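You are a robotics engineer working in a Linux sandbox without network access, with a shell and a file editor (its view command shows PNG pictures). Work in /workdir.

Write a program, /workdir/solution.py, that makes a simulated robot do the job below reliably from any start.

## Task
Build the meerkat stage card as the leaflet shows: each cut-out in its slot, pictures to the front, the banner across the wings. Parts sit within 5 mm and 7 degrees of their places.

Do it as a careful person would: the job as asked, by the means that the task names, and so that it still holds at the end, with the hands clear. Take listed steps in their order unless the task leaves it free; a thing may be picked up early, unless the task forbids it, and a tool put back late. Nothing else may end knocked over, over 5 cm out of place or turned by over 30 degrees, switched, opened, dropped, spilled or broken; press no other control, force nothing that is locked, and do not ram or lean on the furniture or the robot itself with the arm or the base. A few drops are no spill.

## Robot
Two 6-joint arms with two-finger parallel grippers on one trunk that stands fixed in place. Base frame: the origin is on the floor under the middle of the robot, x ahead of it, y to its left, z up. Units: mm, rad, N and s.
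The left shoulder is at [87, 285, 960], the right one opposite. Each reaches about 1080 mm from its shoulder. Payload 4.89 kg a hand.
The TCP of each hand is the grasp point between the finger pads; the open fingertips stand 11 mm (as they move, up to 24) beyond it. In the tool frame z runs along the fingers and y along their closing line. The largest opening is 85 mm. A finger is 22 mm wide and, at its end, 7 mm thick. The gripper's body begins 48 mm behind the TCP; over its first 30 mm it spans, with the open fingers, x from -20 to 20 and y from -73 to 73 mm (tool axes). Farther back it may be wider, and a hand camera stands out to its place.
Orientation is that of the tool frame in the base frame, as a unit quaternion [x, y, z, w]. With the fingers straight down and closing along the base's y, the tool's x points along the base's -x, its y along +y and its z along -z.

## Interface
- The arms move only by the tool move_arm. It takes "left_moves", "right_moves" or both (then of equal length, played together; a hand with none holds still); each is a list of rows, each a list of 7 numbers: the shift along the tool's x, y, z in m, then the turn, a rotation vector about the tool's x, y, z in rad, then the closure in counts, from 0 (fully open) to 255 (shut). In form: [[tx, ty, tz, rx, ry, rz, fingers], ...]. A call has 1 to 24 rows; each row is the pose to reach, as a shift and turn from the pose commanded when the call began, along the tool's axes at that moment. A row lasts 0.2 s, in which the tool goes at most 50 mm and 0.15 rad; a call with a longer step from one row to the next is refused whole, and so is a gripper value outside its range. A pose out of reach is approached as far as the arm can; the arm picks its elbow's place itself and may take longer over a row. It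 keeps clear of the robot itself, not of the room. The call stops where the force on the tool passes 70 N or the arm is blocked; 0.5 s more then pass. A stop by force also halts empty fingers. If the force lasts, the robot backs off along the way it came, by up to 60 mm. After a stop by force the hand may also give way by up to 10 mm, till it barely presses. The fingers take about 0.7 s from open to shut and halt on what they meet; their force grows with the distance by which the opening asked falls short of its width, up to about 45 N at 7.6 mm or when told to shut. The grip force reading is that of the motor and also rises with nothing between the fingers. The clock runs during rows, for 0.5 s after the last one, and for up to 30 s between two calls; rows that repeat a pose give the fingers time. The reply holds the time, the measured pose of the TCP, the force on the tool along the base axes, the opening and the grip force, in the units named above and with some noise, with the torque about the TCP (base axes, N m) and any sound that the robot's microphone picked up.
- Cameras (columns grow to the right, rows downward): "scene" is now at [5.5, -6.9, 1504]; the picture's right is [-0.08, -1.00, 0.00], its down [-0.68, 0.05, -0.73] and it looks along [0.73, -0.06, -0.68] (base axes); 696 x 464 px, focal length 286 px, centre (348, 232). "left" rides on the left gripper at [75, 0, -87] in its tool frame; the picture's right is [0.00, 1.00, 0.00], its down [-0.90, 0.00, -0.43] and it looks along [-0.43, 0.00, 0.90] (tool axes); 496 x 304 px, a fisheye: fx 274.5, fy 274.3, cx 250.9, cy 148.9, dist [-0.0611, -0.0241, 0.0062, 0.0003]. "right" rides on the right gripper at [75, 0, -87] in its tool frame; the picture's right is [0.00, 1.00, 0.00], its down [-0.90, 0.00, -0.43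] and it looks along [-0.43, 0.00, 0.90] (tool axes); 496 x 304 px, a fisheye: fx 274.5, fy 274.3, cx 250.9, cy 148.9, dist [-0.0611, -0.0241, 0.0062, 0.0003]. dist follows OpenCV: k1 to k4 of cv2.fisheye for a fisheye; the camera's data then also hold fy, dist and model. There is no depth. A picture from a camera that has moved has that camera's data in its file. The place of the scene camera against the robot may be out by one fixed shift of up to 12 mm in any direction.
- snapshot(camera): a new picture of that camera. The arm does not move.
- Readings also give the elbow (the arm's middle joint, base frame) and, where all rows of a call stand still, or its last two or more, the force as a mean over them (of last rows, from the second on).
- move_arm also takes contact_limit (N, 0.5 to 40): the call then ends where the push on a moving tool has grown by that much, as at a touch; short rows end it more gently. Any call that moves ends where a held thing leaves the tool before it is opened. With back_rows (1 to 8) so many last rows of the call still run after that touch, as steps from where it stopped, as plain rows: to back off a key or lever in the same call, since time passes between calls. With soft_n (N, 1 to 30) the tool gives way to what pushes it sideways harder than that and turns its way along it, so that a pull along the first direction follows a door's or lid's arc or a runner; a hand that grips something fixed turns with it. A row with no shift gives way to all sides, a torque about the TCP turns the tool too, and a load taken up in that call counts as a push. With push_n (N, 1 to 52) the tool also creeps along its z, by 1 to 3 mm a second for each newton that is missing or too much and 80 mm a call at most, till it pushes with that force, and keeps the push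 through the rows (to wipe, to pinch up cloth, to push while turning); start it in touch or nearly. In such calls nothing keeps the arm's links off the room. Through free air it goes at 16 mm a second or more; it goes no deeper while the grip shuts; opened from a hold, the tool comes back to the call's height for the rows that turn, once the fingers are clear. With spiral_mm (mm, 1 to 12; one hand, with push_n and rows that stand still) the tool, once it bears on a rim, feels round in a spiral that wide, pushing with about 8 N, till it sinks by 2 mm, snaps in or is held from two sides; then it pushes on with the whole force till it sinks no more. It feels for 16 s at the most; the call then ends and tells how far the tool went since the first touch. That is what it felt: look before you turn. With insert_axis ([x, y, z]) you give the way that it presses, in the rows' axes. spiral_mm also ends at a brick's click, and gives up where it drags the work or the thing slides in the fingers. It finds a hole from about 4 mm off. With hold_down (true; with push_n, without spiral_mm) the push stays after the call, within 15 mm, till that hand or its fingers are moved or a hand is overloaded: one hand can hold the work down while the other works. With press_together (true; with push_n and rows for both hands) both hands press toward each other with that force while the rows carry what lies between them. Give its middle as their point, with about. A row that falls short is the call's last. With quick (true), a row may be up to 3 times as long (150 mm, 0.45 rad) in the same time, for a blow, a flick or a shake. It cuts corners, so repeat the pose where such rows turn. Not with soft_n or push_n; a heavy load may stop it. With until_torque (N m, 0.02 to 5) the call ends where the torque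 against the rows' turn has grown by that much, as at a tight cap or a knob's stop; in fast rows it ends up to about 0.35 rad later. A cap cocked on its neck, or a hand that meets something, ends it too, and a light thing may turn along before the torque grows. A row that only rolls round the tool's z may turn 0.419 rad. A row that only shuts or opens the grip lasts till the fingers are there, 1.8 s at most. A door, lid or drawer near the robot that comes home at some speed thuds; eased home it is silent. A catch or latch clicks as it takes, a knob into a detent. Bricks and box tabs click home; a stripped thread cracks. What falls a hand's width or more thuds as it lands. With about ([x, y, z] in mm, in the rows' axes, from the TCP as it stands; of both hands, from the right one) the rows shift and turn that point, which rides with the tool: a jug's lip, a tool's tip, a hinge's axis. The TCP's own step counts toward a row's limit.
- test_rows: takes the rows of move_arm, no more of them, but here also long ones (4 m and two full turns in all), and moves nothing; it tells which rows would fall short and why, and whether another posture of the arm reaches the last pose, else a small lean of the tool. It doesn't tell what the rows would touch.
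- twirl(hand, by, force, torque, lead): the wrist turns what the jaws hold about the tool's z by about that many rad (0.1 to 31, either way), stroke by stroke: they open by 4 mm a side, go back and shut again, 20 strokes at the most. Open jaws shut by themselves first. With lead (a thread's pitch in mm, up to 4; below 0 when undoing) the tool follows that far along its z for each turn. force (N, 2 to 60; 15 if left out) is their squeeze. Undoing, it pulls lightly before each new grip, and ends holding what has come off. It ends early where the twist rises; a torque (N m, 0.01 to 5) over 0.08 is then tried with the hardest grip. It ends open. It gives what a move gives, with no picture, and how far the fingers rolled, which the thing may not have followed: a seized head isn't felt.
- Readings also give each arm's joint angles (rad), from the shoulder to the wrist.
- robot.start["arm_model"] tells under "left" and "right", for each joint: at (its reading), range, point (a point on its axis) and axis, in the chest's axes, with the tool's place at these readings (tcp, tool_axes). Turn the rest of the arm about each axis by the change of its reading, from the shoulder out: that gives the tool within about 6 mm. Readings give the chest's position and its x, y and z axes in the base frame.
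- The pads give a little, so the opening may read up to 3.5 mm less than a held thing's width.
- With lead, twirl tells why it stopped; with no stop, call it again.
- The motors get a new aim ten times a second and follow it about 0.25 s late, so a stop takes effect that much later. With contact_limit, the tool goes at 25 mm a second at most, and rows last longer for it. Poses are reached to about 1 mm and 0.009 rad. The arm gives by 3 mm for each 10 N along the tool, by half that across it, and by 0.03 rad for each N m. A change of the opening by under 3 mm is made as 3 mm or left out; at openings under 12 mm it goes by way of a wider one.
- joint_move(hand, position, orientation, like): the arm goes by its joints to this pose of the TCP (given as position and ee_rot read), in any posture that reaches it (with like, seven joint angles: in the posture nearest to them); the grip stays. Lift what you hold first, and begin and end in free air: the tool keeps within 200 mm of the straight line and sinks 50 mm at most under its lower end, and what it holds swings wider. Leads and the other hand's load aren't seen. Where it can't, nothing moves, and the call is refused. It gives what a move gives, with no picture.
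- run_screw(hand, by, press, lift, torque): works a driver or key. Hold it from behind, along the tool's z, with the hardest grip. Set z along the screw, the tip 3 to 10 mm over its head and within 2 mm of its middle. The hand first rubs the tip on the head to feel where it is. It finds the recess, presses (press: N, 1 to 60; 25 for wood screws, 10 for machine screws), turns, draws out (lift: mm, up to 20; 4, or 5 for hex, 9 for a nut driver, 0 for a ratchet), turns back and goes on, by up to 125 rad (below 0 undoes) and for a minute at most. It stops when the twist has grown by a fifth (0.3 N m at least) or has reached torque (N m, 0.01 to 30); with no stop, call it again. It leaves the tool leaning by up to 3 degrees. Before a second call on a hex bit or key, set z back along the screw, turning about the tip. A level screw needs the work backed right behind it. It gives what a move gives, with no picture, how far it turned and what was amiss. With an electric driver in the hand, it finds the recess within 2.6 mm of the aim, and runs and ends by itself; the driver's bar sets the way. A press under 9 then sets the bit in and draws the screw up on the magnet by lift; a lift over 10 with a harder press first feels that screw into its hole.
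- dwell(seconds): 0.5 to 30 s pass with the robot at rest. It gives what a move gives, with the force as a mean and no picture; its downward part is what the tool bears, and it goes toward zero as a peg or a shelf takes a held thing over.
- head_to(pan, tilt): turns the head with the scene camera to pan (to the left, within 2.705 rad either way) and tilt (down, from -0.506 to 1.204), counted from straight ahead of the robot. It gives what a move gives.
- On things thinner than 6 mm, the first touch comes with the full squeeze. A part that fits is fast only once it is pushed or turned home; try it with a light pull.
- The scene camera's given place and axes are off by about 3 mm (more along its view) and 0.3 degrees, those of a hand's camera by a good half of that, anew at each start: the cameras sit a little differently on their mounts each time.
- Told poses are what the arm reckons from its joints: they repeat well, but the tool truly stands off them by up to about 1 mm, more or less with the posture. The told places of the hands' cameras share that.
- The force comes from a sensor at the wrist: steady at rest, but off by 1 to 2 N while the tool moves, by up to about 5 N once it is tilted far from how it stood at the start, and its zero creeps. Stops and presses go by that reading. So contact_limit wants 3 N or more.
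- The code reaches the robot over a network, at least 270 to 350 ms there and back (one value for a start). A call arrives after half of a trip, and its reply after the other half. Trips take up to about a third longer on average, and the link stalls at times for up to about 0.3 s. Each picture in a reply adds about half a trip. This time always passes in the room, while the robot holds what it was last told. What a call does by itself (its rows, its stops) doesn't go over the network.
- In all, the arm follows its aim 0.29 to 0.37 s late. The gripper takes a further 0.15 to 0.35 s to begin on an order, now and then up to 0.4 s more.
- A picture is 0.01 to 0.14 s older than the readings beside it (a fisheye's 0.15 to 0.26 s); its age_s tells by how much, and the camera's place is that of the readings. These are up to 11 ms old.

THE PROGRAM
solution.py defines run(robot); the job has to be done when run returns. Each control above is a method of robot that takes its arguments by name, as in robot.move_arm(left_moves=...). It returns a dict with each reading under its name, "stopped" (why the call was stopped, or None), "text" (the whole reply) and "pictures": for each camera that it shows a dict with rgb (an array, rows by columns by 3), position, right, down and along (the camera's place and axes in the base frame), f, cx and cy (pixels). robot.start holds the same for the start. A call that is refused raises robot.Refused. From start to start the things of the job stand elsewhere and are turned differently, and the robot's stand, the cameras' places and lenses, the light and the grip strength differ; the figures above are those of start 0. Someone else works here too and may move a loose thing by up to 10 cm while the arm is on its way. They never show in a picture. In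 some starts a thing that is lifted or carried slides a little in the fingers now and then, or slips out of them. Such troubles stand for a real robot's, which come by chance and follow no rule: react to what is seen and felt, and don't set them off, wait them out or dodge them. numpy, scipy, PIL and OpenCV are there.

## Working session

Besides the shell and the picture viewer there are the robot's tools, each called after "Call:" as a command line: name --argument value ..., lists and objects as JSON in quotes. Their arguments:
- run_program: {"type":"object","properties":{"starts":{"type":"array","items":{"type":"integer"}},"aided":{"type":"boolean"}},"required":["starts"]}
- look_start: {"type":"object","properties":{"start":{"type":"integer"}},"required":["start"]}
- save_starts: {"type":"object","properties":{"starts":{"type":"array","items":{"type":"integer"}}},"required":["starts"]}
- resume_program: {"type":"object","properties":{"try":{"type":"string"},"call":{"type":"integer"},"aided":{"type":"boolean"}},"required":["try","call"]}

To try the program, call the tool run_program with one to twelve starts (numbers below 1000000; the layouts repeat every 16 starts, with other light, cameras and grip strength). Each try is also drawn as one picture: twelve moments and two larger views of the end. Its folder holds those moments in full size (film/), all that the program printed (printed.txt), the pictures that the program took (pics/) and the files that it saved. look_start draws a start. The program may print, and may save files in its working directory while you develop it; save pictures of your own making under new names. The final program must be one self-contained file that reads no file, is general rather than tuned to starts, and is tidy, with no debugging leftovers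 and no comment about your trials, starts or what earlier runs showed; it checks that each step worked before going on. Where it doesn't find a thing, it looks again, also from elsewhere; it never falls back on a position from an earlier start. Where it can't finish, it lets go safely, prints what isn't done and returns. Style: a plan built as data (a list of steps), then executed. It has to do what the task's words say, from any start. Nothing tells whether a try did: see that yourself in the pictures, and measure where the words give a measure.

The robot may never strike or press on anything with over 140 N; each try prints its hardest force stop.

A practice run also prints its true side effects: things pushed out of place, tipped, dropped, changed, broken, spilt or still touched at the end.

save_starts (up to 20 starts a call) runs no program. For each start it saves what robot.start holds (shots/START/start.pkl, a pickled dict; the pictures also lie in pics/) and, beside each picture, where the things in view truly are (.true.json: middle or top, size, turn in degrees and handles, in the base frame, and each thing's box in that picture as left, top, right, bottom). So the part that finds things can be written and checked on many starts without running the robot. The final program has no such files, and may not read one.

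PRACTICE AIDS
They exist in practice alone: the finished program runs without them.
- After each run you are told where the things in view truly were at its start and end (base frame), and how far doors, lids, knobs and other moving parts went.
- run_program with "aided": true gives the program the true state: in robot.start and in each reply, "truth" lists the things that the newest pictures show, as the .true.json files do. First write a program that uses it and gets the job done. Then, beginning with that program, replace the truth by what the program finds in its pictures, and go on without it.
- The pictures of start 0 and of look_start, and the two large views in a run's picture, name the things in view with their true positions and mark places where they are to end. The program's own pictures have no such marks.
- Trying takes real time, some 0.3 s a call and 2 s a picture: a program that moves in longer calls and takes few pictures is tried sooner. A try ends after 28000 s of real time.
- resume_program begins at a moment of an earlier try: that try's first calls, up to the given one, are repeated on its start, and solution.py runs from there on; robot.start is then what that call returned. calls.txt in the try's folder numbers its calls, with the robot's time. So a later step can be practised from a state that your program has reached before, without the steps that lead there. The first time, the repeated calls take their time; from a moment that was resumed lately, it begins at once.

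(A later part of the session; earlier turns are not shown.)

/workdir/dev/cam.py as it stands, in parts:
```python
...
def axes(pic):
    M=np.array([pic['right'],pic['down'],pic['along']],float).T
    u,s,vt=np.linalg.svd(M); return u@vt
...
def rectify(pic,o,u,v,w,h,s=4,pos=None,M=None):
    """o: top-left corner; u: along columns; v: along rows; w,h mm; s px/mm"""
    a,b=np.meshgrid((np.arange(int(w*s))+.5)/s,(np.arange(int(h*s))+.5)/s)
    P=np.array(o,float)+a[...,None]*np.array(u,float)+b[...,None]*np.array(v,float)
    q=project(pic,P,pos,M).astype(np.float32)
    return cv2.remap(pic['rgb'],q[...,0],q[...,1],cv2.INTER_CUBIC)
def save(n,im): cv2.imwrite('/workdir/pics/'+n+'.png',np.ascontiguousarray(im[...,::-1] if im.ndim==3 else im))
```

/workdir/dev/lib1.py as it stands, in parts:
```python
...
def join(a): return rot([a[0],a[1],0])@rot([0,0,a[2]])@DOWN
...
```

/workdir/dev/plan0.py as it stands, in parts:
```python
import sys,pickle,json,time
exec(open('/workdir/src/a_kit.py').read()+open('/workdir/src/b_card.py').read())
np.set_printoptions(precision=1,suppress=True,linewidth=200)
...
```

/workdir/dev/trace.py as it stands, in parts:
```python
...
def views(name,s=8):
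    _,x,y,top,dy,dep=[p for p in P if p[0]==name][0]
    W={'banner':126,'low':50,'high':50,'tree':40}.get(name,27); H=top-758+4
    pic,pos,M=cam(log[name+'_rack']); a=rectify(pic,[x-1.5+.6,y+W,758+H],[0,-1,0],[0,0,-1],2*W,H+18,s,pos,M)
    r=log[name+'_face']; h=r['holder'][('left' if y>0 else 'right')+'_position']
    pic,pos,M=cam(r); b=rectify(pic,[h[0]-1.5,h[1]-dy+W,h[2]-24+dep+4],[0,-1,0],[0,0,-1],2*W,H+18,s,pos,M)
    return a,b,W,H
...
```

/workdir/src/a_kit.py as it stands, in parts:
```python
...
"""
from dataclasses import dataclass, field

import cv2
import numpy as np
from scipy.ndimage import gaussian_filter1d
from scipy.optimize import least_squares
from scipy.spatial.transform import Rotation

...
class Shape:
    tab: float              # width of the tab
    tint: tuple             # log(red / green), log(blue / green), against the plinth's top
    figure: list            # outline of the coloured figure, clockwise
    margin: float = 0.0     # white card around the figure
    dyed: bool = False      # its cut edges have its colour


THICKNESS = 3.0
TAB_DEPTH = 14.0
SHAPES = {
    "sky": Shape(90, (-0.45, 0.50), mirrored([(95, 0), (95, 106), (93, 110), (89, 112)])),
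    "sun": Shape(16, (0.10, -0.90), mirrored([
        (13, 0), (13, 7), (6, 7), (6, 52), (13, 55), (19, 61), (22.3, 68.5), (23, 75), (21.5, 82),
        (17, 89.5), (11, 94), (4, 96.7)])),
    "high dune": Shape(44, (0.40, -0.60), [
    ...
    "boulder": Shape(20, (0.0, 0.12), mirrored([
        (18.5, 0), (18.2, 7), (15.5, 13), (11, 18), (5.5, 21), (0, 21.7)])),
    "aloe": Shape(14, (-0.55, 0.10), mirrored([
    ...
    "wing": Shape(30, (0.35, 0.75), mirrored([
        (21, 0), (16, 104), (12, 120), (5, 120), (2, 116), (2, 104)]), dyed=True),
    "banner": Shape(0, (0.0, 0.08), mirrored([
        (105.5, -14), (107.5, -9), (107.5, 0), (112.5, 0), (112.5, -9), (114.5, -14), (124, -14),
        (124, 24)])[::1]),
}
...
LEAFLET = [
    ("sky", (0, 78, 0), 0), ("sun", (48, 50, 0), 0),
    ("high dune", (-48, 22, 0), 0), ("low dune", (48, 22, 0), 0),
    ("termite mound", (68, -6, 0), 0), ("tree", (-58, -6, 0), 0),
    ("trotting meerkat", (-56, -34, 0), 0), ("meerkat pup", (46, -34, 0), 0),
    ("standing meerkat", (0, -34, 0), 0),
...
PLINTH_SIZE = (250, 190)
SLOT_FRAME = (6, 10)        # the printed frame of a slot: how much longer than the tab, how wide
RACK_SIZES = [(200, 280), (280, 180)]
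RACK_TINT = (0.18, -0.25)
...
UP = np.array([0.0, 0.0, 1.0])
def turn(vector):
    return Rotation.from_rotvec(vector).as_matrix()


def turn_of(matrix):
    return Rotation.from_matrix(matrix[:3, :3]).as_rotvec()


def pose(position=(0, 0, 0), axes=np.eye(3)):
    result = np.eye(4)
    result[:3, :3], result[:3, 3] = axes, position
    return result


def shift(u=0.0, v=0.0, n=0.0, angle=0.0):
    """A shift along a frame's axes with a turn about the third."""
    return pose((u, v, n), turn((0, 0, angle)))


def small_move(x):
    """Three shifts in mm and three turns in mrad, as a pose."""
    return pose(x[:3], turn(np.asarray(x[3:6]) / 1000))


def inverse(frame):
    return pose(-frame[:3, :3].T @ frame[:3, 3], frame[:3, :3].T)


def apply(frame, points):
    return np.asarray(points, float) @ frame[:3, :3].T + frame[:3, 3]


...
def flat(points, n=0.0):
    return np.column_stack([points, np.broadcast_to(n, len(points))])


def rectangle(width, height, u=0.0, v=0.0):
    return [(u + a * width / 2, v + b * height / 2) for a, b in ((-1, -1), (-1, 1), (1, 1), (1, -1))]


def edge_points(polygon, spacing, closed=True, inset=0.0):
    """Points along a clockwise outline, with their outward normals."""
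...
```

```bash
cd /workdir && python3 -c "
import pickle,cv2,numpy as np,sys
sys.path.insert(0,'dev')
from cam import *
ims=[]
for s in (17,18,19,21,22,23):
    L=pickle.load(open('runs/010_start%d/log.pkl'%s,'rb'))
    p=L['scene']['pictures']['scene']
    ims.append(rectify(p,(1150,650,758),(0,-1,0),(-1,0,0),1300,650,0.6))
    print(s,p['position'],p['f'],p['rgb'].shape)
save('m1',np.vstack([np.hstack(ims[i:i+2]) for i in (0,2,4)]))
"; cat runs/010_start19/calls.txt | sed -n 20,30p | cut -c1-250
```

```text
17 [   6.5   -5.1 1505.6] 284.2 (464, 696, 3)
18 [  12.6  -12.1 1521. ] 316.1 (464, 696, 3)
19 [   8.     6.3 1508.7] 353.2 (464, 696, 3)
21 [   6.6    8.1 1506.1] 336.2 (464, 696, 3)
22 [  10.9   10.4 1515.7] 351.0 (464, 696, 3)
23 [   5.3   -2.9 1503.1] 328.8 (464, 696, 3)
20 36.5 s move_arm
21 38.3 s move_arm
22 40.1 s move_arm
23 42.1 s move_arm
24 43.8 s move_arm
25 46.2 s move_arm
26 47.9 s move_arm
27 48.2 s snapshot
28 50.0 s move_arm
29 52.4 s move_arm
30 54.3 s move_arm
```

View /workdir/pics/m1.png

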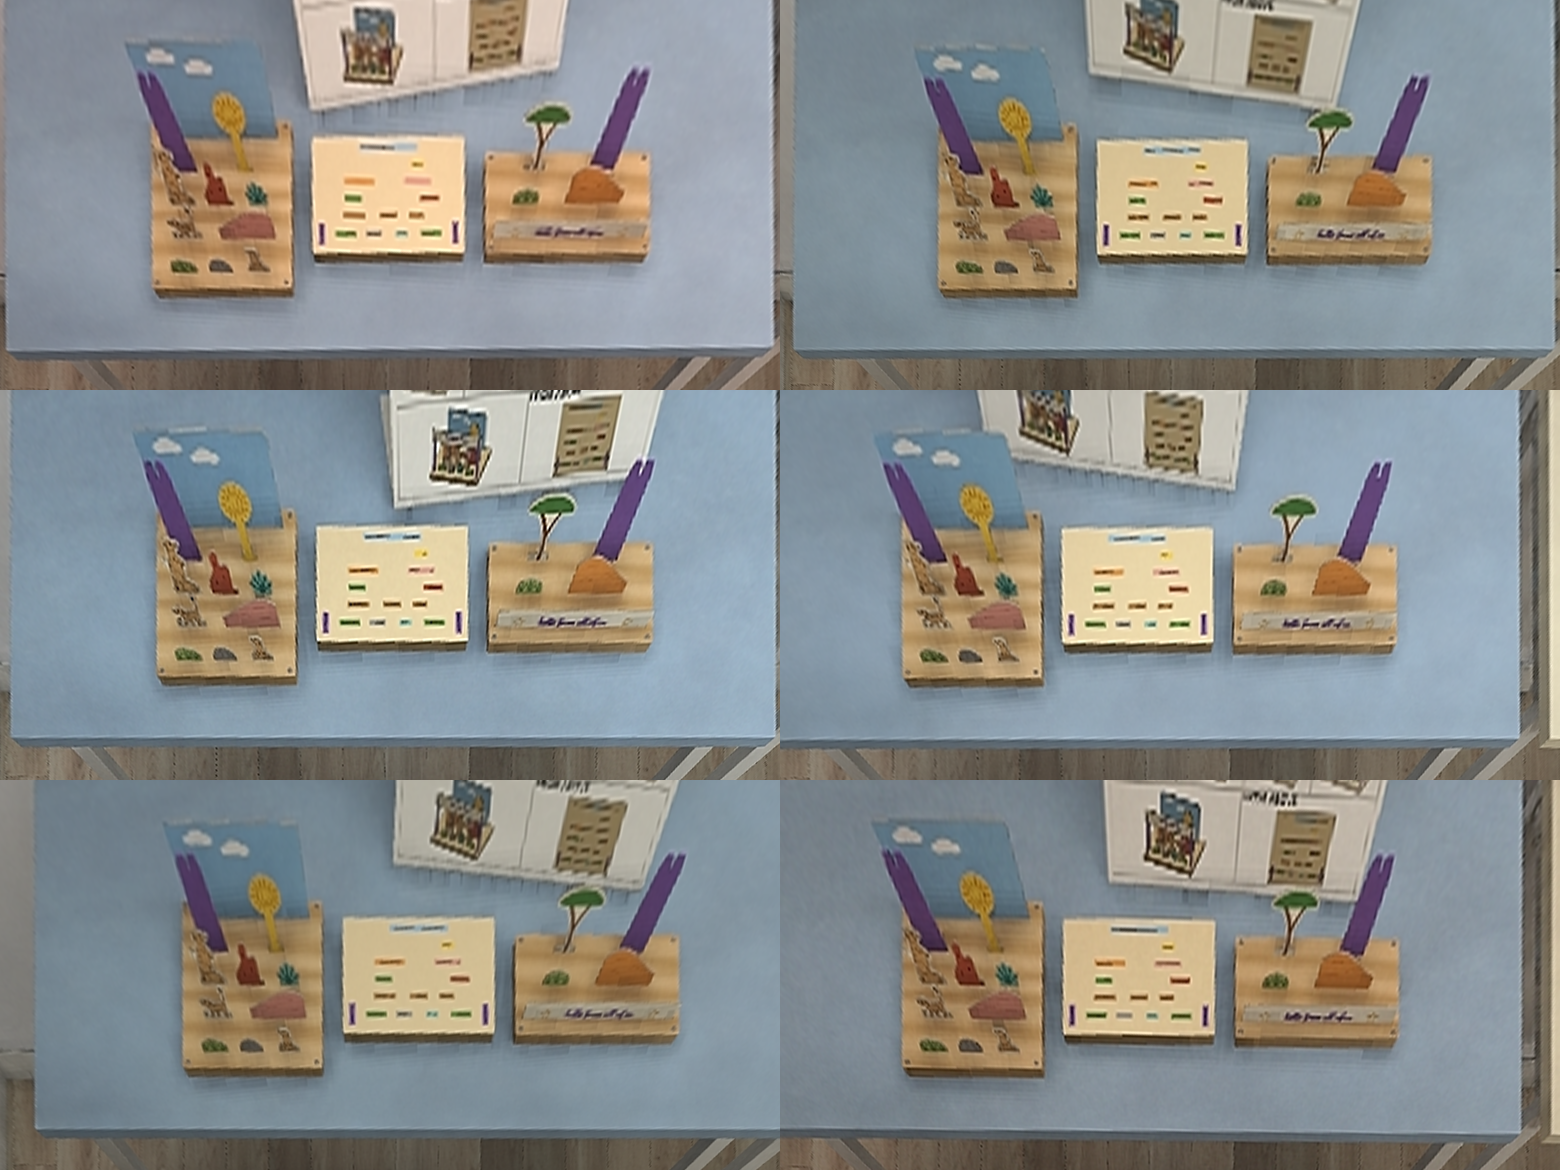

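```bash
cd /workdir && python3 -c "
import pickle,cv2,numpy as np,sys,glob,json
sys.path.insert(0,'dev')
from cam import *
ims=[]
for s in (17,18,19,21,22,23):
    f=sorted(glob.glob('runs/010_start%d/pics/*scene.png'%s))[-1]
    p=json.load(open(f[:-3]+'json')); p['rgb']=cv2.imread(f)[...,::-1].copy()
    ims.append(rectify(p,(1050,480,758),(0,-1,0),(-1,0,0),960,480,0.5))
L=pickle.load(open('runs/008_start0/log.pkl','rb')); C=pickle.load(open('dev/cal0.pkl','rb'))
def cam(pic,x):
    M=axes(pic); return np.array(pic['position'])+M@x[:3], M@Rot.from_rotvec(x[3:6]/1000).as_matrix()
row=[]
for k,h,y0 in (('pup_rack','left',420),('low_rack','left',420),('banner_rack','right',-140),('high_rack','right',-140)):
    p=L[k]['pictures'][h]; im=rectify(p,(970,y0,758),(0,-1,0),(-1,0,0),300,330,1.2,*cam(p,C[h]))
    for y in range(y0//20*20,y0-300,-20): cv2.line(im,(int((y0-y)*1.2),0),(int((y0-y)*1.2),395),(0,0,0) if y%100==0 else (120,120,120),1)
    for x in range(960,640,-20): cv2.line(im,(0,int((970-x)*1.2)),(360,int((970-x)*1.2)),(0,0,0) if x%100==0 else (120,120,120),1)
    row.append(im)
save('m1',np.vstack([np.hstack(ims[i:i+3]) for i in (0,3)]+[np.hstack(row)]))
"
```

```text
(no output)
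```

View /workdir/pics/m1.png

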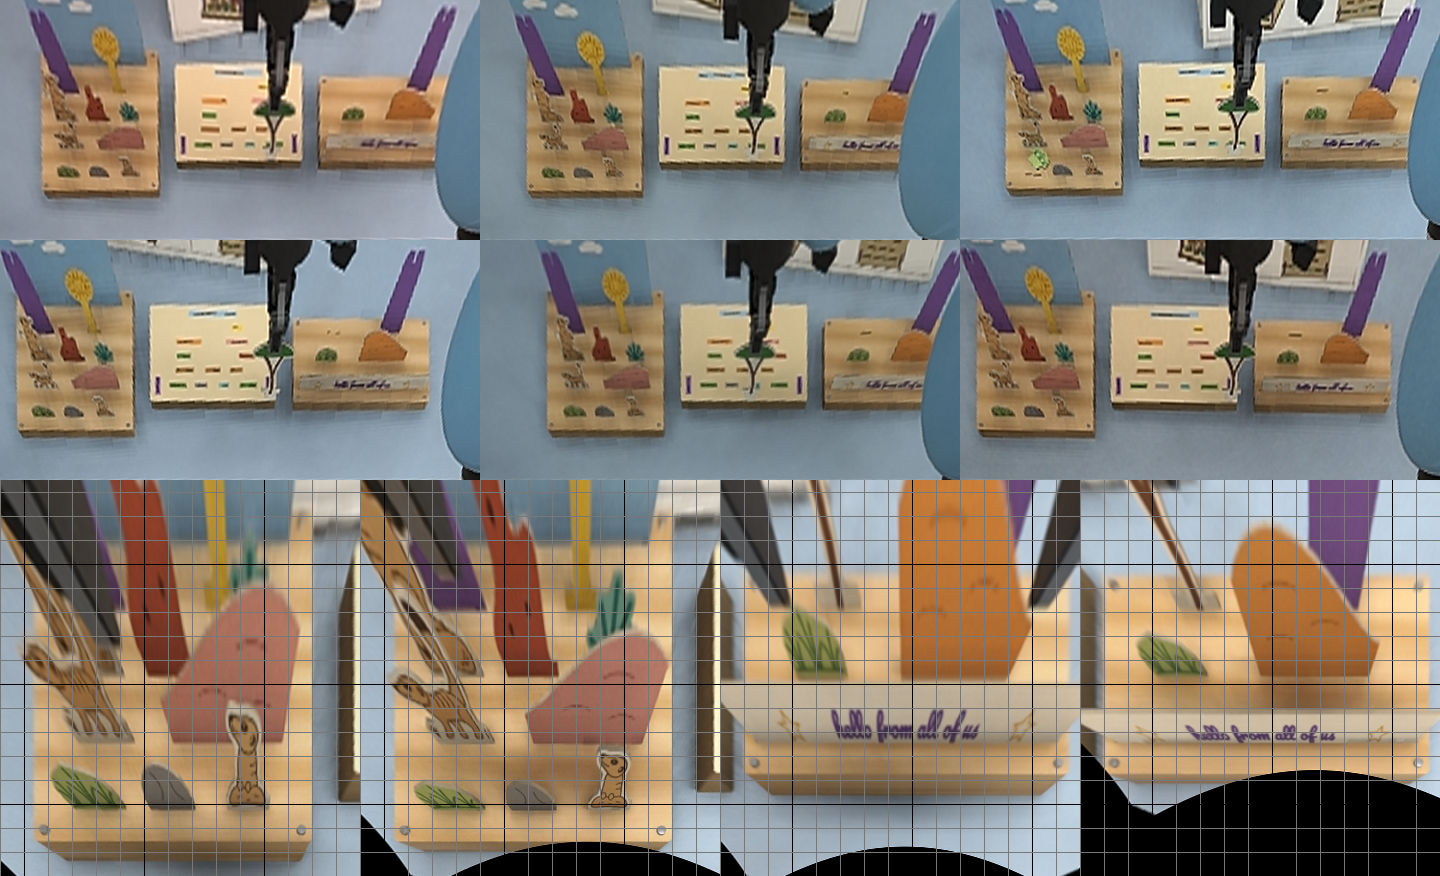

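```bash
cd /workdir && python3 - <<'EOF'
import re
s=open('src/a_kit.py').read()
s=s.replace("from dataclasses import dataclass, field\n","from dataclasses import dataclass\nfrom itertools import product\n")
s=s.replace("from scipy.optimize import least_squares\n","")
s=s.replace("(124, 24)])[::1]),","(124, 24)]), plain=True),")
s=s.replace("    dyed: bool = False      # its cut edges have its colour","    plain: bool = False     # its cut edges have about the colour of its face")
s=s.replace("dyed=True","plain=True")
s=s.replace("(5.5, 21), (0, 21.7)])),","(5.5, 21), (0, 21.7)]), plain=True),")
s=s.replace("RACK_SIZES = [(200, 280), (280, 180)]","RACK_SIZES = [(232, 272), (272, 165)]\nBOARD_HEIGHT = 18.0")
open('src/a_kit.py','w').write(s)
EOF
cat > src/b_card.py <<'EOF'


# ----------------------------------------------------------------- patterns

@dataclass
class Pattern:
    """What a flat thing looks like, in its own frame."""
    points: np.ndarray      # on its edges
    normals: np.ndarray     # outward, at these points
    inner: np.ndarray       # points that have its tint
    tint: tuple
    front: float = 0.0      # how far its face lies before its origin
    rim: np.ndarray = False  # the points where a cut edge in view adds to the outline

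    def seen_from(self, eye):
        """The edges in space; where a cut edge shows, the outline is that of the far face."""
        far = self.rim & (((eye[:2] - self.points) * self.normals).sum(1) > 0)
        return flat(self.points, np.where(far, -1, 1) * np.sign(eye[2]) * self.front)


def board_pattern(size, tint, marks=()):
    edges = [edge_points(rectangle(*size), 8, inset=2)] + [edge_points(m, 3, inset=2) for m in marks]
    inner, _ = edge_points(rectangle(size[0] - 14, size[1] - 14), 20)
    return Pattern(*map(np.vstack, zip(*edges)), inner, tint)


def slot_frames():
    for name, (u, v, _), angle in LEAFLET:
        size = (SHAPES[name].tab + SLOT_FRAME[0], SLOT_FRAME[1])
        if SHAPES[name].tab:
            yield rectangle(*size[::-1 if angle else 1], u, v)


BARE_PLINTH = board_pattern(PLINTH_SIZE, (0, 0))
PLINTH = board_pattern(PLINTH_SIZE, (0, 0), slot_frames())
RACKS = [board_pattern(size, RACK_TINT) for size in RACK_SIZES]


class Card:
    """What follows from a cut-out's shape: its area, its patterns and its grips."""
    CORNER = np.array([-130.0, -20.0])      # of the area's image, which has 2 pixels a mm

    def __init__(self, shape):
        self.shape = shape
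        figure = np.array(shape.figure, float)
        self.area = coloured = self._filled(figure)
        if shape.margin:
            foot = max(shape.tab / 2 + 4, np.abs(figure[figure[:, 1] < 10, 0]).max() + shape.margin)
            self.area = cv2.dilate(coloured, cv2.getStructuringElement(cv2.MORPH_ELLIPSE, (11, 11)))
            self.area[:40] = 0
            self.area |= self._filled(rectangle(2 * foot, 7, 0, 3.5))
        inner = self._cells(cv2.erode(coloured, np.ones((7, 7), np.uint8)), 2)
        inner = inner[inner[:, 1] > 3]
        inner = inner[::max(1, len(inner) // 40)]
        points, normals = edge_points(figure, max(1.5, cv2.arcLength(np.float32(figure), True) / 130))
        rim = np.full(len(points), shape.plain)

        def pattern(keep):
            return Pattern(points[keep], normals[keep], inner, shape.tint, THICKNESS / 2, rim[keep])

        self.standing = pattern(points[:, 1] > 0.5)
        if shape.tab:
            self.area = self.area | self._filled(rectangle(shape.tab, TAB_DEPTH, 0, -TAB_DEPTH / 2))
            corners = rectangle(shape.tab, TAB_DEPTH, 0, -TAB_DEPTH / 2)
            for k, spacing in ((0, 0.6), (2, 0.6), (3, 2.0)):
                side = edge_points([corners[k], corners[(k + 1) % 4]], spacing, closed=False, inset=2)
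                points, normals = np.vstack([points, side[0]]), np.vstack([normals, side[1]])
                rim = np.append(rim, np.ones(len(side[0]), bool))
        self.whole = pattern((np.abs(points[:, 1]) > 0.1) | (np.abs(points[:, 0]) > shape.tab / 2 + 1))
        self.cells = self._cells(self.area, 2)
        contour = cv2.findContours(self.area, cv2.RETR_EXTERNAL, cv2.CHAIN_APPROX_NONE)[0][0][:, 0]
        self.contour = contour / 2 + self.CORNER
        self.cloud = flat(np.vstack([self._cells(self.area, 5), self.contour[::6]]))
        self.low, self.high = self.contour.min(0), self.contour.max(0)
        self.box = (flat([(self.low + self.high) / 2]), flat([(self.high - self.low) / 2], THICKNESS / 2))

    def _filled(self, polygon):
        image = np.zeros((300, 520), np.uint8)
        return cv2.fillPoly(image, [np.int32(np.round((np.array(polygon) - self.CORNER) * 2))], 1)

    def _cells(self, image, spacing):
        rows, columns = np.nonzero(image[::2 * spacing, ::2 * spacing])
        return np.column_stack([columns, rows]) * spacing + self.CORNER

    def grips(self):
        """Ways to take it by its faces, the best first: (merit, tool pose in the card's frame)."""
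        found = []
        for lean in np.radians(np.arange(-70, 71, 10)):
            back, side = np.array([-np.sin(lean), np.cos(lean)]), np.array([np.cos(lean), np.sin(lean)])
            across, height = self.cells @ side, self.cells @ back
            for middle in np.arange(across.min() + 3, across.max() - 3, max(3, np.ptp(across) / 21)):
                strip = np.sort(height[np.abs(across - middle) <= PAD_WIDTH / 2])[::-1]
                for area in (130, 200, 300, 450):
                    if len(strip) <= area // 4:
                        break
                    tip = strip[area // 4]
                    if strip[0] - tip > 30 or height[np.abs(across - middle) < 45].max() - tip > 70:
                        break
                    tips = middle * side + tip * back
                    lever = abs((tips + 6 * back)[0])
                    merit = 2 * np.log(area / 300) - 1.5 * abs(lean) - lever / 25
                    for camera_side in (1, -1) if abs(lean) < 0.3 else (np.sign(lean),):
                        x, z = np.append(camera_side * side, 0), np.append(-back, 0)
                        axes = np.column_stack([x, np.cross(z, x), z])
                        found.append((merit, pose(np.append(tips + tip_depth(THICKNESS) * back, 0), axes)))
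        return sorted(found, key=lambda entry: -entry[0])


CARDS = {name: Card(shape) for name, shape in SHAPES.items()}


# ------------------------------------------------------- the hand and the arm

WIDE, NARROW, SHUT = 85.0, 13.0, 0.0        # openings: to look, to go round a card, to hold it
PAD_WIDTH = 22.0
CAMERA = pose((75, 0, -87), turn((0, -np.radians(25.5), 0)) @ turn((0, 0, np.pi / 2)))
FINGERS_DOWN = np.diag([-1.0, 1.0, -1.0])


def tip_depth(gap):
    """How far the fingertips stand beyond the TCP: they swing on links."""
    return np.sqrt(57.5 ** 2 - (gap / 2 - 5.5) ** 2) - 33.2


def hand_boxes(gap):
    """The hand as boxes in the tool frame: their middles and half sizes."""
    pad, tip = gap / 2, tip_depth(gap)
    swing = np.radians(39 - 46 * gap / WIDE)
    crank = np.array([30.6 + 31.7 * np.cos(swing), -83.5 + 31.7 * np.sin(swing)])
    knuckle, hinge = np.array([pad + 25.5, tip - 51]), np.array([pad + 7.5, tip - 44.5])
    half = [((0, pad + 3.7, tip - 4), (11, 3.7, 4)), ((0, pad + 6.3, tip - 24), (11, 6.3, 17))]
    for a, b, width, thickness in ((hinge, knuckle, 13, 4.5), (knuckle, crank, 13, 4.5),
                                   (hinge, (13, -77), 19.5, 6), (crank, (30, -84), 14, 6)):
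        half += [((0, *point), (width, thickness, 5)) for point in np.linspace(a, b, 5)]
    boxes = half + [((x, -y, z), size) for (x, y, z), size in half]
    boxes += [((0, 0, -80), (19, 43, 15)), ((0, 0, -122), (39, 43, 34)), ((0, 0, -230), (58, 58, 76)),
              ((-42, 0, -104), (15, 18, 20)), ((66, 0, -98), (30, 20, 22))]
    return tuple(np.array(column, float) for column in zip(*boxes))


def hand_cloud(tool, gap):
    """Points all over the hand, in the frame in which the tool pose is given."""
    points = []
    for middle, half in zip(*hand_boxes(gap)):
        count = np.ceil(2 * half / (6 if half.min() < 18 else 18)).astype(int) + 1
        grid = np.stack(np.meshgrid(*[np.linspace(-1, 1, n) for n in count]), -1).reshape(-1, 3)
        points.append(middle + half * grid[np.abs(grid).max(1) == 1])
    return apply(tool, np.vstack(points))


def clearance(frame, boxes, points, floor=-np.inf):
    """The least distance of boxes, given in a frame, from the points and from a level floor."""
    middles, halves = boxes
    least = min(40, (apply(frame, middles)[:, 2] - halves @ np.abs(frame[2, :3])).min() - floor)
    local = apply(inverse(frame), points)
    local = local[((local > (middles - halves).min(0) - least) & (local < (middles + halves).max(0) + least)).all(1)]
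    if not len(local):
        return least
    squares = sum(np.maximum(np.abs(local[:, k, None] - middles[:, k]) - halves[:, k], 0) ** 2 for k in range(3))
    return min(least, np.sqrt(squares.min()))


def attitude(tool):
    """A tool's lean from straight down (a level rotation vector) and its roll."""
    axis = np.cross(UP, -tool[:3, 2])
    lean = axis / np.sinc(np.arccos(np.clip(-tool[2, 2], -1, 1)) / np.pi)
    rest = turn(-lean) @ tool[:3, :3] @ FINGERS_DOWN
    return np.array([lean[0], lean[1], np.arctan2(rest[1, 0], rest[0, 0])])


def line(start, goal, stride):
    """Tool poses from start (left out) to goal; the roll never passes half a turn."""
    a, b = attitude(start), attitude(goal)
    way = goal[:3, 3] - start[:3, 3]
    count = int(np.ceil(max(np.linalg.norm(way) / stride,
                            (np.linalg.norm((b - a)[:2]) + abs(b[2] - a[2])) / 0.13, 1)))
    poses = []
    for share in np.arange(1, count + 1) / count:
        x, y, roll = a + share * (b - a)
        poses.append(pose(start[:3, 3] + share * way, turn((x, y, 0)) @ turn((0, 0, roll)) @ FINGERS_DOWN))
    return poses


def looking_at(target, heading, elevation, distance):
    """The tool pose from which the hand's camera looks at a point."""
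    along = turn((0, 0, np.radians(heading))) @ turn((0, np.radians(elevation), 0))
    camera = pose(target - distance * along[:, 0], along[:, [1, 2, 0]])
    return camera @ inverse(CAMERA)


class Reach:
    """How far a tool pose lies within an arm's reach, by the arm's model."""

    def __init__(self, start, side):
        model = start["arm_model"][side]
        point, across = np.array(model["point"]), np.array(model["axis"][1])
        fingers = np.array(model["tool_axes"][2])
        wrist = point[6] + fingers * ((point[5] - point[6]) @ fingers)
        self.base = point[0] + start["chest position"]
        self.offset = (wrist - point[0]) @ across
        self.span = sum(np.linalg.norm(np.cross(point[b] - point[a], across)) for a, b in ((1, 3), (3, 4)))
        self.knuckle = np.linalg.norm(wrist - point[5])
        self.hand = np.linalg.norm(model["tcp"] - wrist)

    def __call__(self, tool):
        wrist = tool[:3, 3] - self.hand * tool[:3, 2] - self.base
        if np.hypot(*wrist[:2]) < 1.5 * abs(self.offset) or abs(attitude(tool)[2]) > np.radians(130):
            return -np.inf
        heading = np.arctan2(wrist[1], wrist[0]) - np.arcsin(self.offset / np.hypot(*wrist[:2]))
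        across = np.array([-np.sin(heading), np.cos(heading), 0.0])
        knuckle = np.cross(tool[:3, 2], across)
        if np.linalg.norm(knuckle) < 0.3:
            return -np.inf
        end = wrist - self.offset * across - self.knuckle * knuckle / np.linalg.norm(knuckle)
        return self.span - np.linalg.norm(end)
EOF
cat > src/c_view.py <<'EOF'


# ------------------------------------------------------------------- vision

def tint_of(colours):
    return np.log((colours[..., ::2] + 8) / (colours[..., 1:2] + 8))


class View:
    """A picture, the place of its camera and the things that may block the sight."""

    def __init__(self, picture, mount=np.eye(4), white=(0, 0), blockers=np.zeros((0, 3))):
        axes = np.column_stack([picture[name] for name in ("right", "down", "along")])
        self.frame = pose(picture["position"], Rotation.from_matrix(axes).as_matrix()) @ mount
        self.focal = np.array([picture["f"], picture.get("fy", picture["f"])])
        self.centre = np.array([picture["cx"], picture["cy"]])
        self.fisheye = picture.get("dist")
        self.image = np.float32(picture["rgb"])
        self.white, self.blockers = np.array(white), blockers

    def project(self, points):
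        """The pixels of points that are given in the camera's frame."""
        side = np.hypot(points[..., 0], points[..., 1]) + 1e-9
        angle = np.minimum(np.arctan2(side, points[..., 2]), 1.3)
        if self.fisheye is None:
            radius = np.tan(angle)
        else:
            radius = angle * np.polyval([*self.fisheye[::-1], 1], angle ** 2)
        return points[..., :2] * (radius / side)[..., None] * self.focal + self.centre

    def pixels(self, points):
        return self.project(apply(inverse(self.frame), points))

    def shows(self, pixels, border=2):
        size = np.array(self.image.shape[1::-1]) - 1
        inside = ((pixels > border) & (pixels < size - border)).all(-1)
        if self.fisheye is not None:
            inside &= np.linalg.norm(pixels - self.centre, axis=-1) < 0.49 * size[0] - border
        return inside

    def colours(self, pixels):
        return cv2.remap(self.image, np.float32(pixels), None, cv2.INTER_CUBIC).clip(0, None)


def hidden(eye, points, blockers):
    """Which points have a blocker in the line of sight."""
    distance = np.linalg.norm(points - eye, axis=1)
    others = np.float32(blockers - eye)
    along = others @ np.float32((points - eye) / distance[:, None]).T
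    aside = (others ** 2).sum(1)[:, None] - along ** 2
    return ((aside < 4.5 ** 2) & (along > 25) & (along < distance - 1)).any(0)


@dataclass
class Match:
    frame: np.ndarray
    score: float


class Sweep:
    """Pictures drawn onto parallel planes of a frame, to slide patterns over them."""

    def __init__(self, views, frame, low, high, spacing, depths=(0.0,)):
        self.frame, self.low, self.spacing, self.depths = frame, np.array(low), spacing, depths
        grid = np.stack(np.meshgrid(*[np.arange(a, b, spacing) for a, b in zip(low, high)]), -1)
        self.edges = np.zeros((len(depths), *grid.shape[:2]), np.complex64)
        self.tints = np.zeros((*self.edges.shape, 2), np.float32)
        for k, depth in enumerate(depths):
            points = apply(frame, np.dstack([grid, np.full(grid.shape[:2], depth)]))
            count = np.full(grid.shape[:2], 1e-6, np.float32)
            for view in views:
                pixels = view.pixels(points)
                shown, colours = view.shows(pixels), view.colours(pixels)
                slope = cv2.Sobel(colours, -1, 1, 0) + 1j * cv2.Sobel(colours, -1, 0, 1)
                # Squared, a slope tells an edge's direction whichever side is the brighter.
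                self.edges[k] += shown * (slope ** 2).sum(2) / ((np.abs(slope) ** 2).sum(2) + 60 ** 2)
                self.tints[k] += shown[..., None] * (tint_of(colours) - view.white)
                count += shown
            self.edges[k] /= np.maximum(count, 0.6 * len(views))
            self.tints[k] /= count[..., None]

    def best(self, pattern, angles=(0.0,), rows=None, tint_weight=0.5):
        """The best place of the pattern; rows bounds its v."""
        likeness = np.exp(-((self.tints - np.float32(pattern.tint)) ** 2).sum(-1) / (2 * 0.2 ** 2))
        best = Match(self.frame, -np.inf)
        for angle in angles:
            spin = np.exp(1j * angle)
            cells = [np.round((group @ (1, 1j)) * spin / self.spacing) for group in (pattern.points, pattern.inner)]
            cells = [np.column_stack([group.real, group.imag]).astype(int) for group in cells]
            first = -np.vstack(cells).min(0)
            last = self.edges.shape[:0:-1] - np.vstack(cells).max(0)
            if rows is not None:
                bounds = np.round((np.array(rows) - self.low[1]) / self.spacing).astype(int)
                first[1], last[1] = max(first[1], bounds[0]), min(last[1], bounds[1] + 1)
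            if (last <= first).any():
                continue

            def under(volume, cell):
                return volume[:, first[1] + cell[1]:last[1] + cell[1], first[0] + cell[0]:last[0] + cell[0]]

            ways = np.complex64(np.conj((pattern.normals @ (1, 1j)) * spin) ** 2)
            score = sum((under(self.edges, cell) * way).real for cell, way in zip(cells[0], ways)) / len(ways)
            if tint_weight:
                score += tint_weight * (sum(under(likeness, cell) for cell in cells[1]) / len(cells[1]) - 0.5)
            k, row, column = np.unravel_index(score.argmax(), score.shape)
            if score.max() > best.score:
                u, v = self.low + (first + (column, row)) * self.spacing
                best = Match(self.frame @ shift(u, v, self.depths[k] - pattern.front, angle), score.max())
        return best


def search_near(views, pattern, frame, window, angles, spacing=1.5, depths=(0.0,), tint_weight=0.5):
    """Slides and turns a pattern in its plane, by up to window from a guessed frame."""
    spun = np.concatenate([(pattern.points @ (1, 1j)) * np.exp(1j * angle) for angle in angles])
    low = np.array([spun.real.min(), spun.imag.min()]) - window
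    high = np.array([spun.real.max(), spun.imag.max()]) + window
    sweep = Sweep(views, frame, low, high, spacing, np.add(depths, pattern.front))
    return sweep.best(pattern, angles, tint_weight=tint_weight)


def degrees(limit, step):
    return np.radians(np.arange(-limit, limit + step / 2, step))


class Marks:
    """Where a view has the edges of a pattern, looked for within some pixels of a guess."""

    def __init__(self, view, camera, pattern, frame, reach):
        self.view = view
        points = pattern.seen_from(apply(inverse(frame), camera[:3, 3]))
        local = inverse(camera) @ frame
        pixels = view.project(apply(local, points))
        shown = view.shows(pixels, reach + 3)
        shown[shown] = ~hidden(camera[:3, 3], apply(frame, points[shown]), view.blockers)
        self.count = shown.sum()
        self.points, self.normals, pixels = points[shown], flat(pattern.normals[shown]), pixels[shown]
        along = view.project(apply(local, self.points + np.cross(UP, self.normals))) - pixels
        self.across = along[:, ::-1] * (1, -1) / np.linalg.norm(along, axis=1, keepdims=True)
        self.pixels, self.found = pixels, np.zeros(self.count, bool)
        if self.count:
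            steps = np.arange(-reach - 2, reach + 2.01, 0.5)
            profile = view.colours(pixels[:, None] + steps[:, None] * self.across[:, None])
            slope = np.linalg.norm(gaussian_filter1d(profile, 1.2, axis=1, order=1, mode="nearest"), axis=2)
            before, here, after = slope[:, 3:-5], slope[:, 4:-4], slope[:, 5:-3]
            peaks = here * (here >= before) * (here > after) * np.exp(-0.5 * (steps[4:-4] / reach) ** 2)
            at = np.arange(self.count), peaks.argmax(1)
            self.found = peaks[at] > 2
            fraction = (before[at] - after[at]) / np.minimum(before[at] - 2 * here[at] + after[at], -1e-6)
            self.pixels = pixels + (steps[4:-4][at[1]] + 0.25 * fraction.clip(-1, 1))[:, None] * self.across

    def misfit(self, local, growth):
        pixels = self.view.project(apply(local, self.points + growth * self.normals))
        return ((pixels - self.pixels) * self.across).sum(1)[self.found]


def fit(views, pattern, frame, spread, reaches=(4, 2.5, 1.5), mount_spread=np.zeros(6)):
    """Draws a pattern onto the edges in the views.

    spread tells how far the frame may be off (mm and mrad), mount_spread the
    same of the camera.  Returns the match, scored by the share of the edges in
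    sight that agree with it, and the camera's correction.
    """
    scale = np.concatenate([spread, mount_spread, [0.4]])
    free = np.flatnonzero(scale)
    x = np.zeros(13)

    def misfit(x):
        thing, mount = frame @ small_move(x[:6]), small_move(x[6:12])
        return np.concatenate([m.misfit(inverse(m.view.frame @ mount) @ thing, x[12]) for m in marks])

    for reach in reaches:
        marks = [Marks(view, view.frame @ small_move(x[6:12]), pattern, frame @ small_move(x[:6]), reach)
                 for view in views]
        errors = misfit(x)
        slopes = np.column_stack([misfit(x + 0.01 * step) - errors for step in np.diag(scale)[free]]) / 0.01
        for _ in range(4):
            weighted = slopes.T / (1 + (3 * errors / reach) ** 2)
            x[free] -= scale[free] * np.linalg.solve(weighted @ slopes + np.eye(len(free)),
                                                     weighted @ errors + x[free] / scale[free])
            errors = misfit(x)
    score = (np.abs(errors) < 1).sum() / max(sum(m.count for m in marks), 0.25 * len(pattern.points))
    return Match(frame @ small_move(x[:6]), score), small_move(x[6:12])


def levelled(frame, height=None):
    """A board's frame laid level."""
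    return shift(*frame[:2, 3], frame[2, 3] if height is None else height, np.arctan2(frame[1, 0], frame[0, 0]))
EOF
cat > dev/ld.py <<'EOF'
import sys,pickle,json,time,glob
sys.path.insert(0,'/workdir/dev')
exec(''.join(open(f).read() for f in sorted(glob.glob('/workdir/src/*.py'))))
np.set_printoptions(precision=2,suppress=True,linewidth=200)
def save(n,im): cv2.imwrite('/workdir/pics/'+n+'.png',np.ascontiguousarray(np.uint8(np.clip(im,0,255))[...,::-1]))
def loadpic(f):
    p=json.load(open(f[:-3]+'json')); p['rgb']=cv2.imread(f)[...,::-1].copy(); return p
def overlay(view,items,z=2,flip=True):
    im=cv2.resize(np.uint8(view.image),None,fx=z,fy=z,interpolation=cv2.INTER_CUBIC)
    for pat,fr in items:
        P=apply(fr,pat.seen_from(apply(inverse(fr),view.frame[:3,3]))); h=hidden(view.frame[:3,3],P,view.blockers)
        for q,k in zip(view.pixels(P),h): cv2.circle(im,tuple(np.int32(np.round(((q+.5)*z-.5)*4))),3,(0,0,255) if k else (255,0,0),-1,cv2.LINE_AA,2)
    return im[::-1,::-1] if flip else im
def diff(a,b):
    d=inverse(a)@b; return np.r_[d[:3,3],turn_of(d)*1000]
EOF
cat > dev/t4.py <<'EOF'
exec(open('/workdir/dev/ld.py').read())
L=pickle.load(open('/workdir/runs/008_start0/log.pkl','rb'))
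h=L['pup_face']['holder']; print(h['left_ee_rot'],h['left_position']); p=L['pup_face']['pictures']['right']; print(p['right'],p['position'])
print(CAMERA, tip_depth(85),tip_depth(3))
for n,c in CARDS.items():
    P=np.array(c.shape.figure,float); area=(P[:,0]*np.roll(P[:,1],-1)-P[:,1]*np.roll(P[:,0],-1)).sum()/2
    print(n,'cw' if area<0 else 'CCW',len(c.standing.points),len(c.whole.points),len(c.cloud),len(c.grips()),c.low,c.high)
print(len(hand_cloud(np.eye(4),13)),len(PLINTH.points))
for s in (17,18,19,21,22,23):
    p=pickle.load(open('/workdir/runs/010_start%d/log.pkl'%s,'rb'))['scene']['pictures']['scene']
    t=time.time(); v=View(p,white=(0.05,-0.22))
    F=shift(800,0,0,-np.pi/2)
    m=Sweep([v],F,(-450,-350),(450,400),5,np.arange(600,901,20)).best(BARE_PLINTH,degrees(20,5))
    f,_=fit([v],BARE_PLINTH,m.frame,(10,10,20,0,0,50),(3,2,1.5))
    S=Sweep([v],levelled(f.frame),(-650,-350),(650,350),4)
    out=[]
    for r in RACKS:
        q=S.best(r,degrees(20,2.5)); g,_=fit([v],r,q.frame,(10,10,0,0,0,50),(2,1.5)); out+=[g.frame[:3,3],round(q.score,2),round(g.score,2),tint_of(np.median(v.colours(v.pixels(apply(g.frame,flat(r.inner)))[None])[0],0))]
    print(s,round(m.score,2),f.frame[:3,3],round(f.score,2),tint_of(np.median(v.colours(v.pixels(apply(f.frame,flat(PLINTH.inner)))[None])[0],0)),*out,round(time.time()-t,1))
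EOF
python3 dev/t4.py
```

```text
[0.706, 0.708, -0.001, 0.001] [699.9, -2.7, 906.9]
[0.01 1.   0.  ] [550.7  -0.6 927.1]
[[  0.    -0.9   -0.43  75.  ]
 [  1.     0.     0.     0.  ]
 [  0.    -0.43   0.9  -87.  ]
 [  0.     0.     0.     1.  ]] 10.814202253363625 24.160700832538645
sky cw 89 188 1141 1303 [-95. -14.] [ 95. 112.]
sun cw 118 162 204 1012 [-23. -14.] [23.  96.5]
high dune cw 83 159 268 1328 [-45. -14.] [45. 52.]
low dune cw 82 161 233 1296 [-45. -14.] [45.  41.5]
tree cw 125 170 220 1094 [-36. -14.] [36. 84.]
termite mound cw 98 152 147 924 [-21.5 -14. ] [21. 60.]
trotting meerkat cw 121 168 145 855 [-23. -14.] [23. 51.]
standing meerkat cw 129 173 186 1018 [-21.5 -14. ] [21.5 77.5]
meerkat pup cw 75 117 96 747 [-17. -14.] [17.  39.5]
grass cw 46 100 90 815 [-21. -14.] [21. 22.]
boulder cw 42 94 80 708 [-18.5 -14. ] [18.5 21.5]
aloe cw 62 111 93 734 [-18. -14.] [18. 33.]
wing cw 114 165 311 1064 [-21. -14.] [ 21. 120.]
banner cw 62 130 545 1233 [-124.  -14.] [124.  24.]
3664 494
17 1.15 [815.06   2.59 767.34] 1.0 [ 0.13 -0.2 ] [796.81 277.06 767.34] 0.75 0.88 [ 0.23 -0.31] [ 801.49 -292.69  767.34] 0.81 0.93 [ 0.22 -0.29] 0.4
18 1.2 [819.26  -3.78 759.89] 1.0 [ 0.09 -0.21] [802.15 270.42 759.89] 0.79 0.9 [ 0.19 -0.31] [ 805.2  -299.32  759.89] 0.85 0.97 [ 0.17 -0.32] 0.4
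19 1.21 [820.35  -3.71 763.95] 1.0 [ 0.07 -0.2 ] [787.78 270.88 763.95] 0.74 0.83 [ 0.16 -0.28] [ 805.53 -299.19  763.95] 0.84 0.98 [ 0.15 -0.28] 0.4
21 1.19 [818.12  53.87 763.1 ] 1.0 [ 0.07 -0.2 ] [801.06 328.37 763.1 ] 0.75 0.9 [ 0.17 -0.25] [ 803.21 -240.67  763.1 ] 0.8 0.95 [ 0.16 -0.29] 0.4
22 1.19 [815.84 -47.39 765.58] 1.0 [ 0.09 -0.22] [784.58 227.26 765.58] 0.77 0.84 [ 0.18 -0.32] [ 800.57 -341.89  765.58] 0.85 0.96 [ 0.17 -0.33] 0.4
23 1.19 [813.12  51.14 765.55] 1.0 [ 0.1  -0.22] [783.33 326.35 765.55] 0.78 0.77 [ 0.21 -0.32] [ 795.38 -243.16  765.55] 0.82 0.94 [ 0.19 -0.33] 0.4
```

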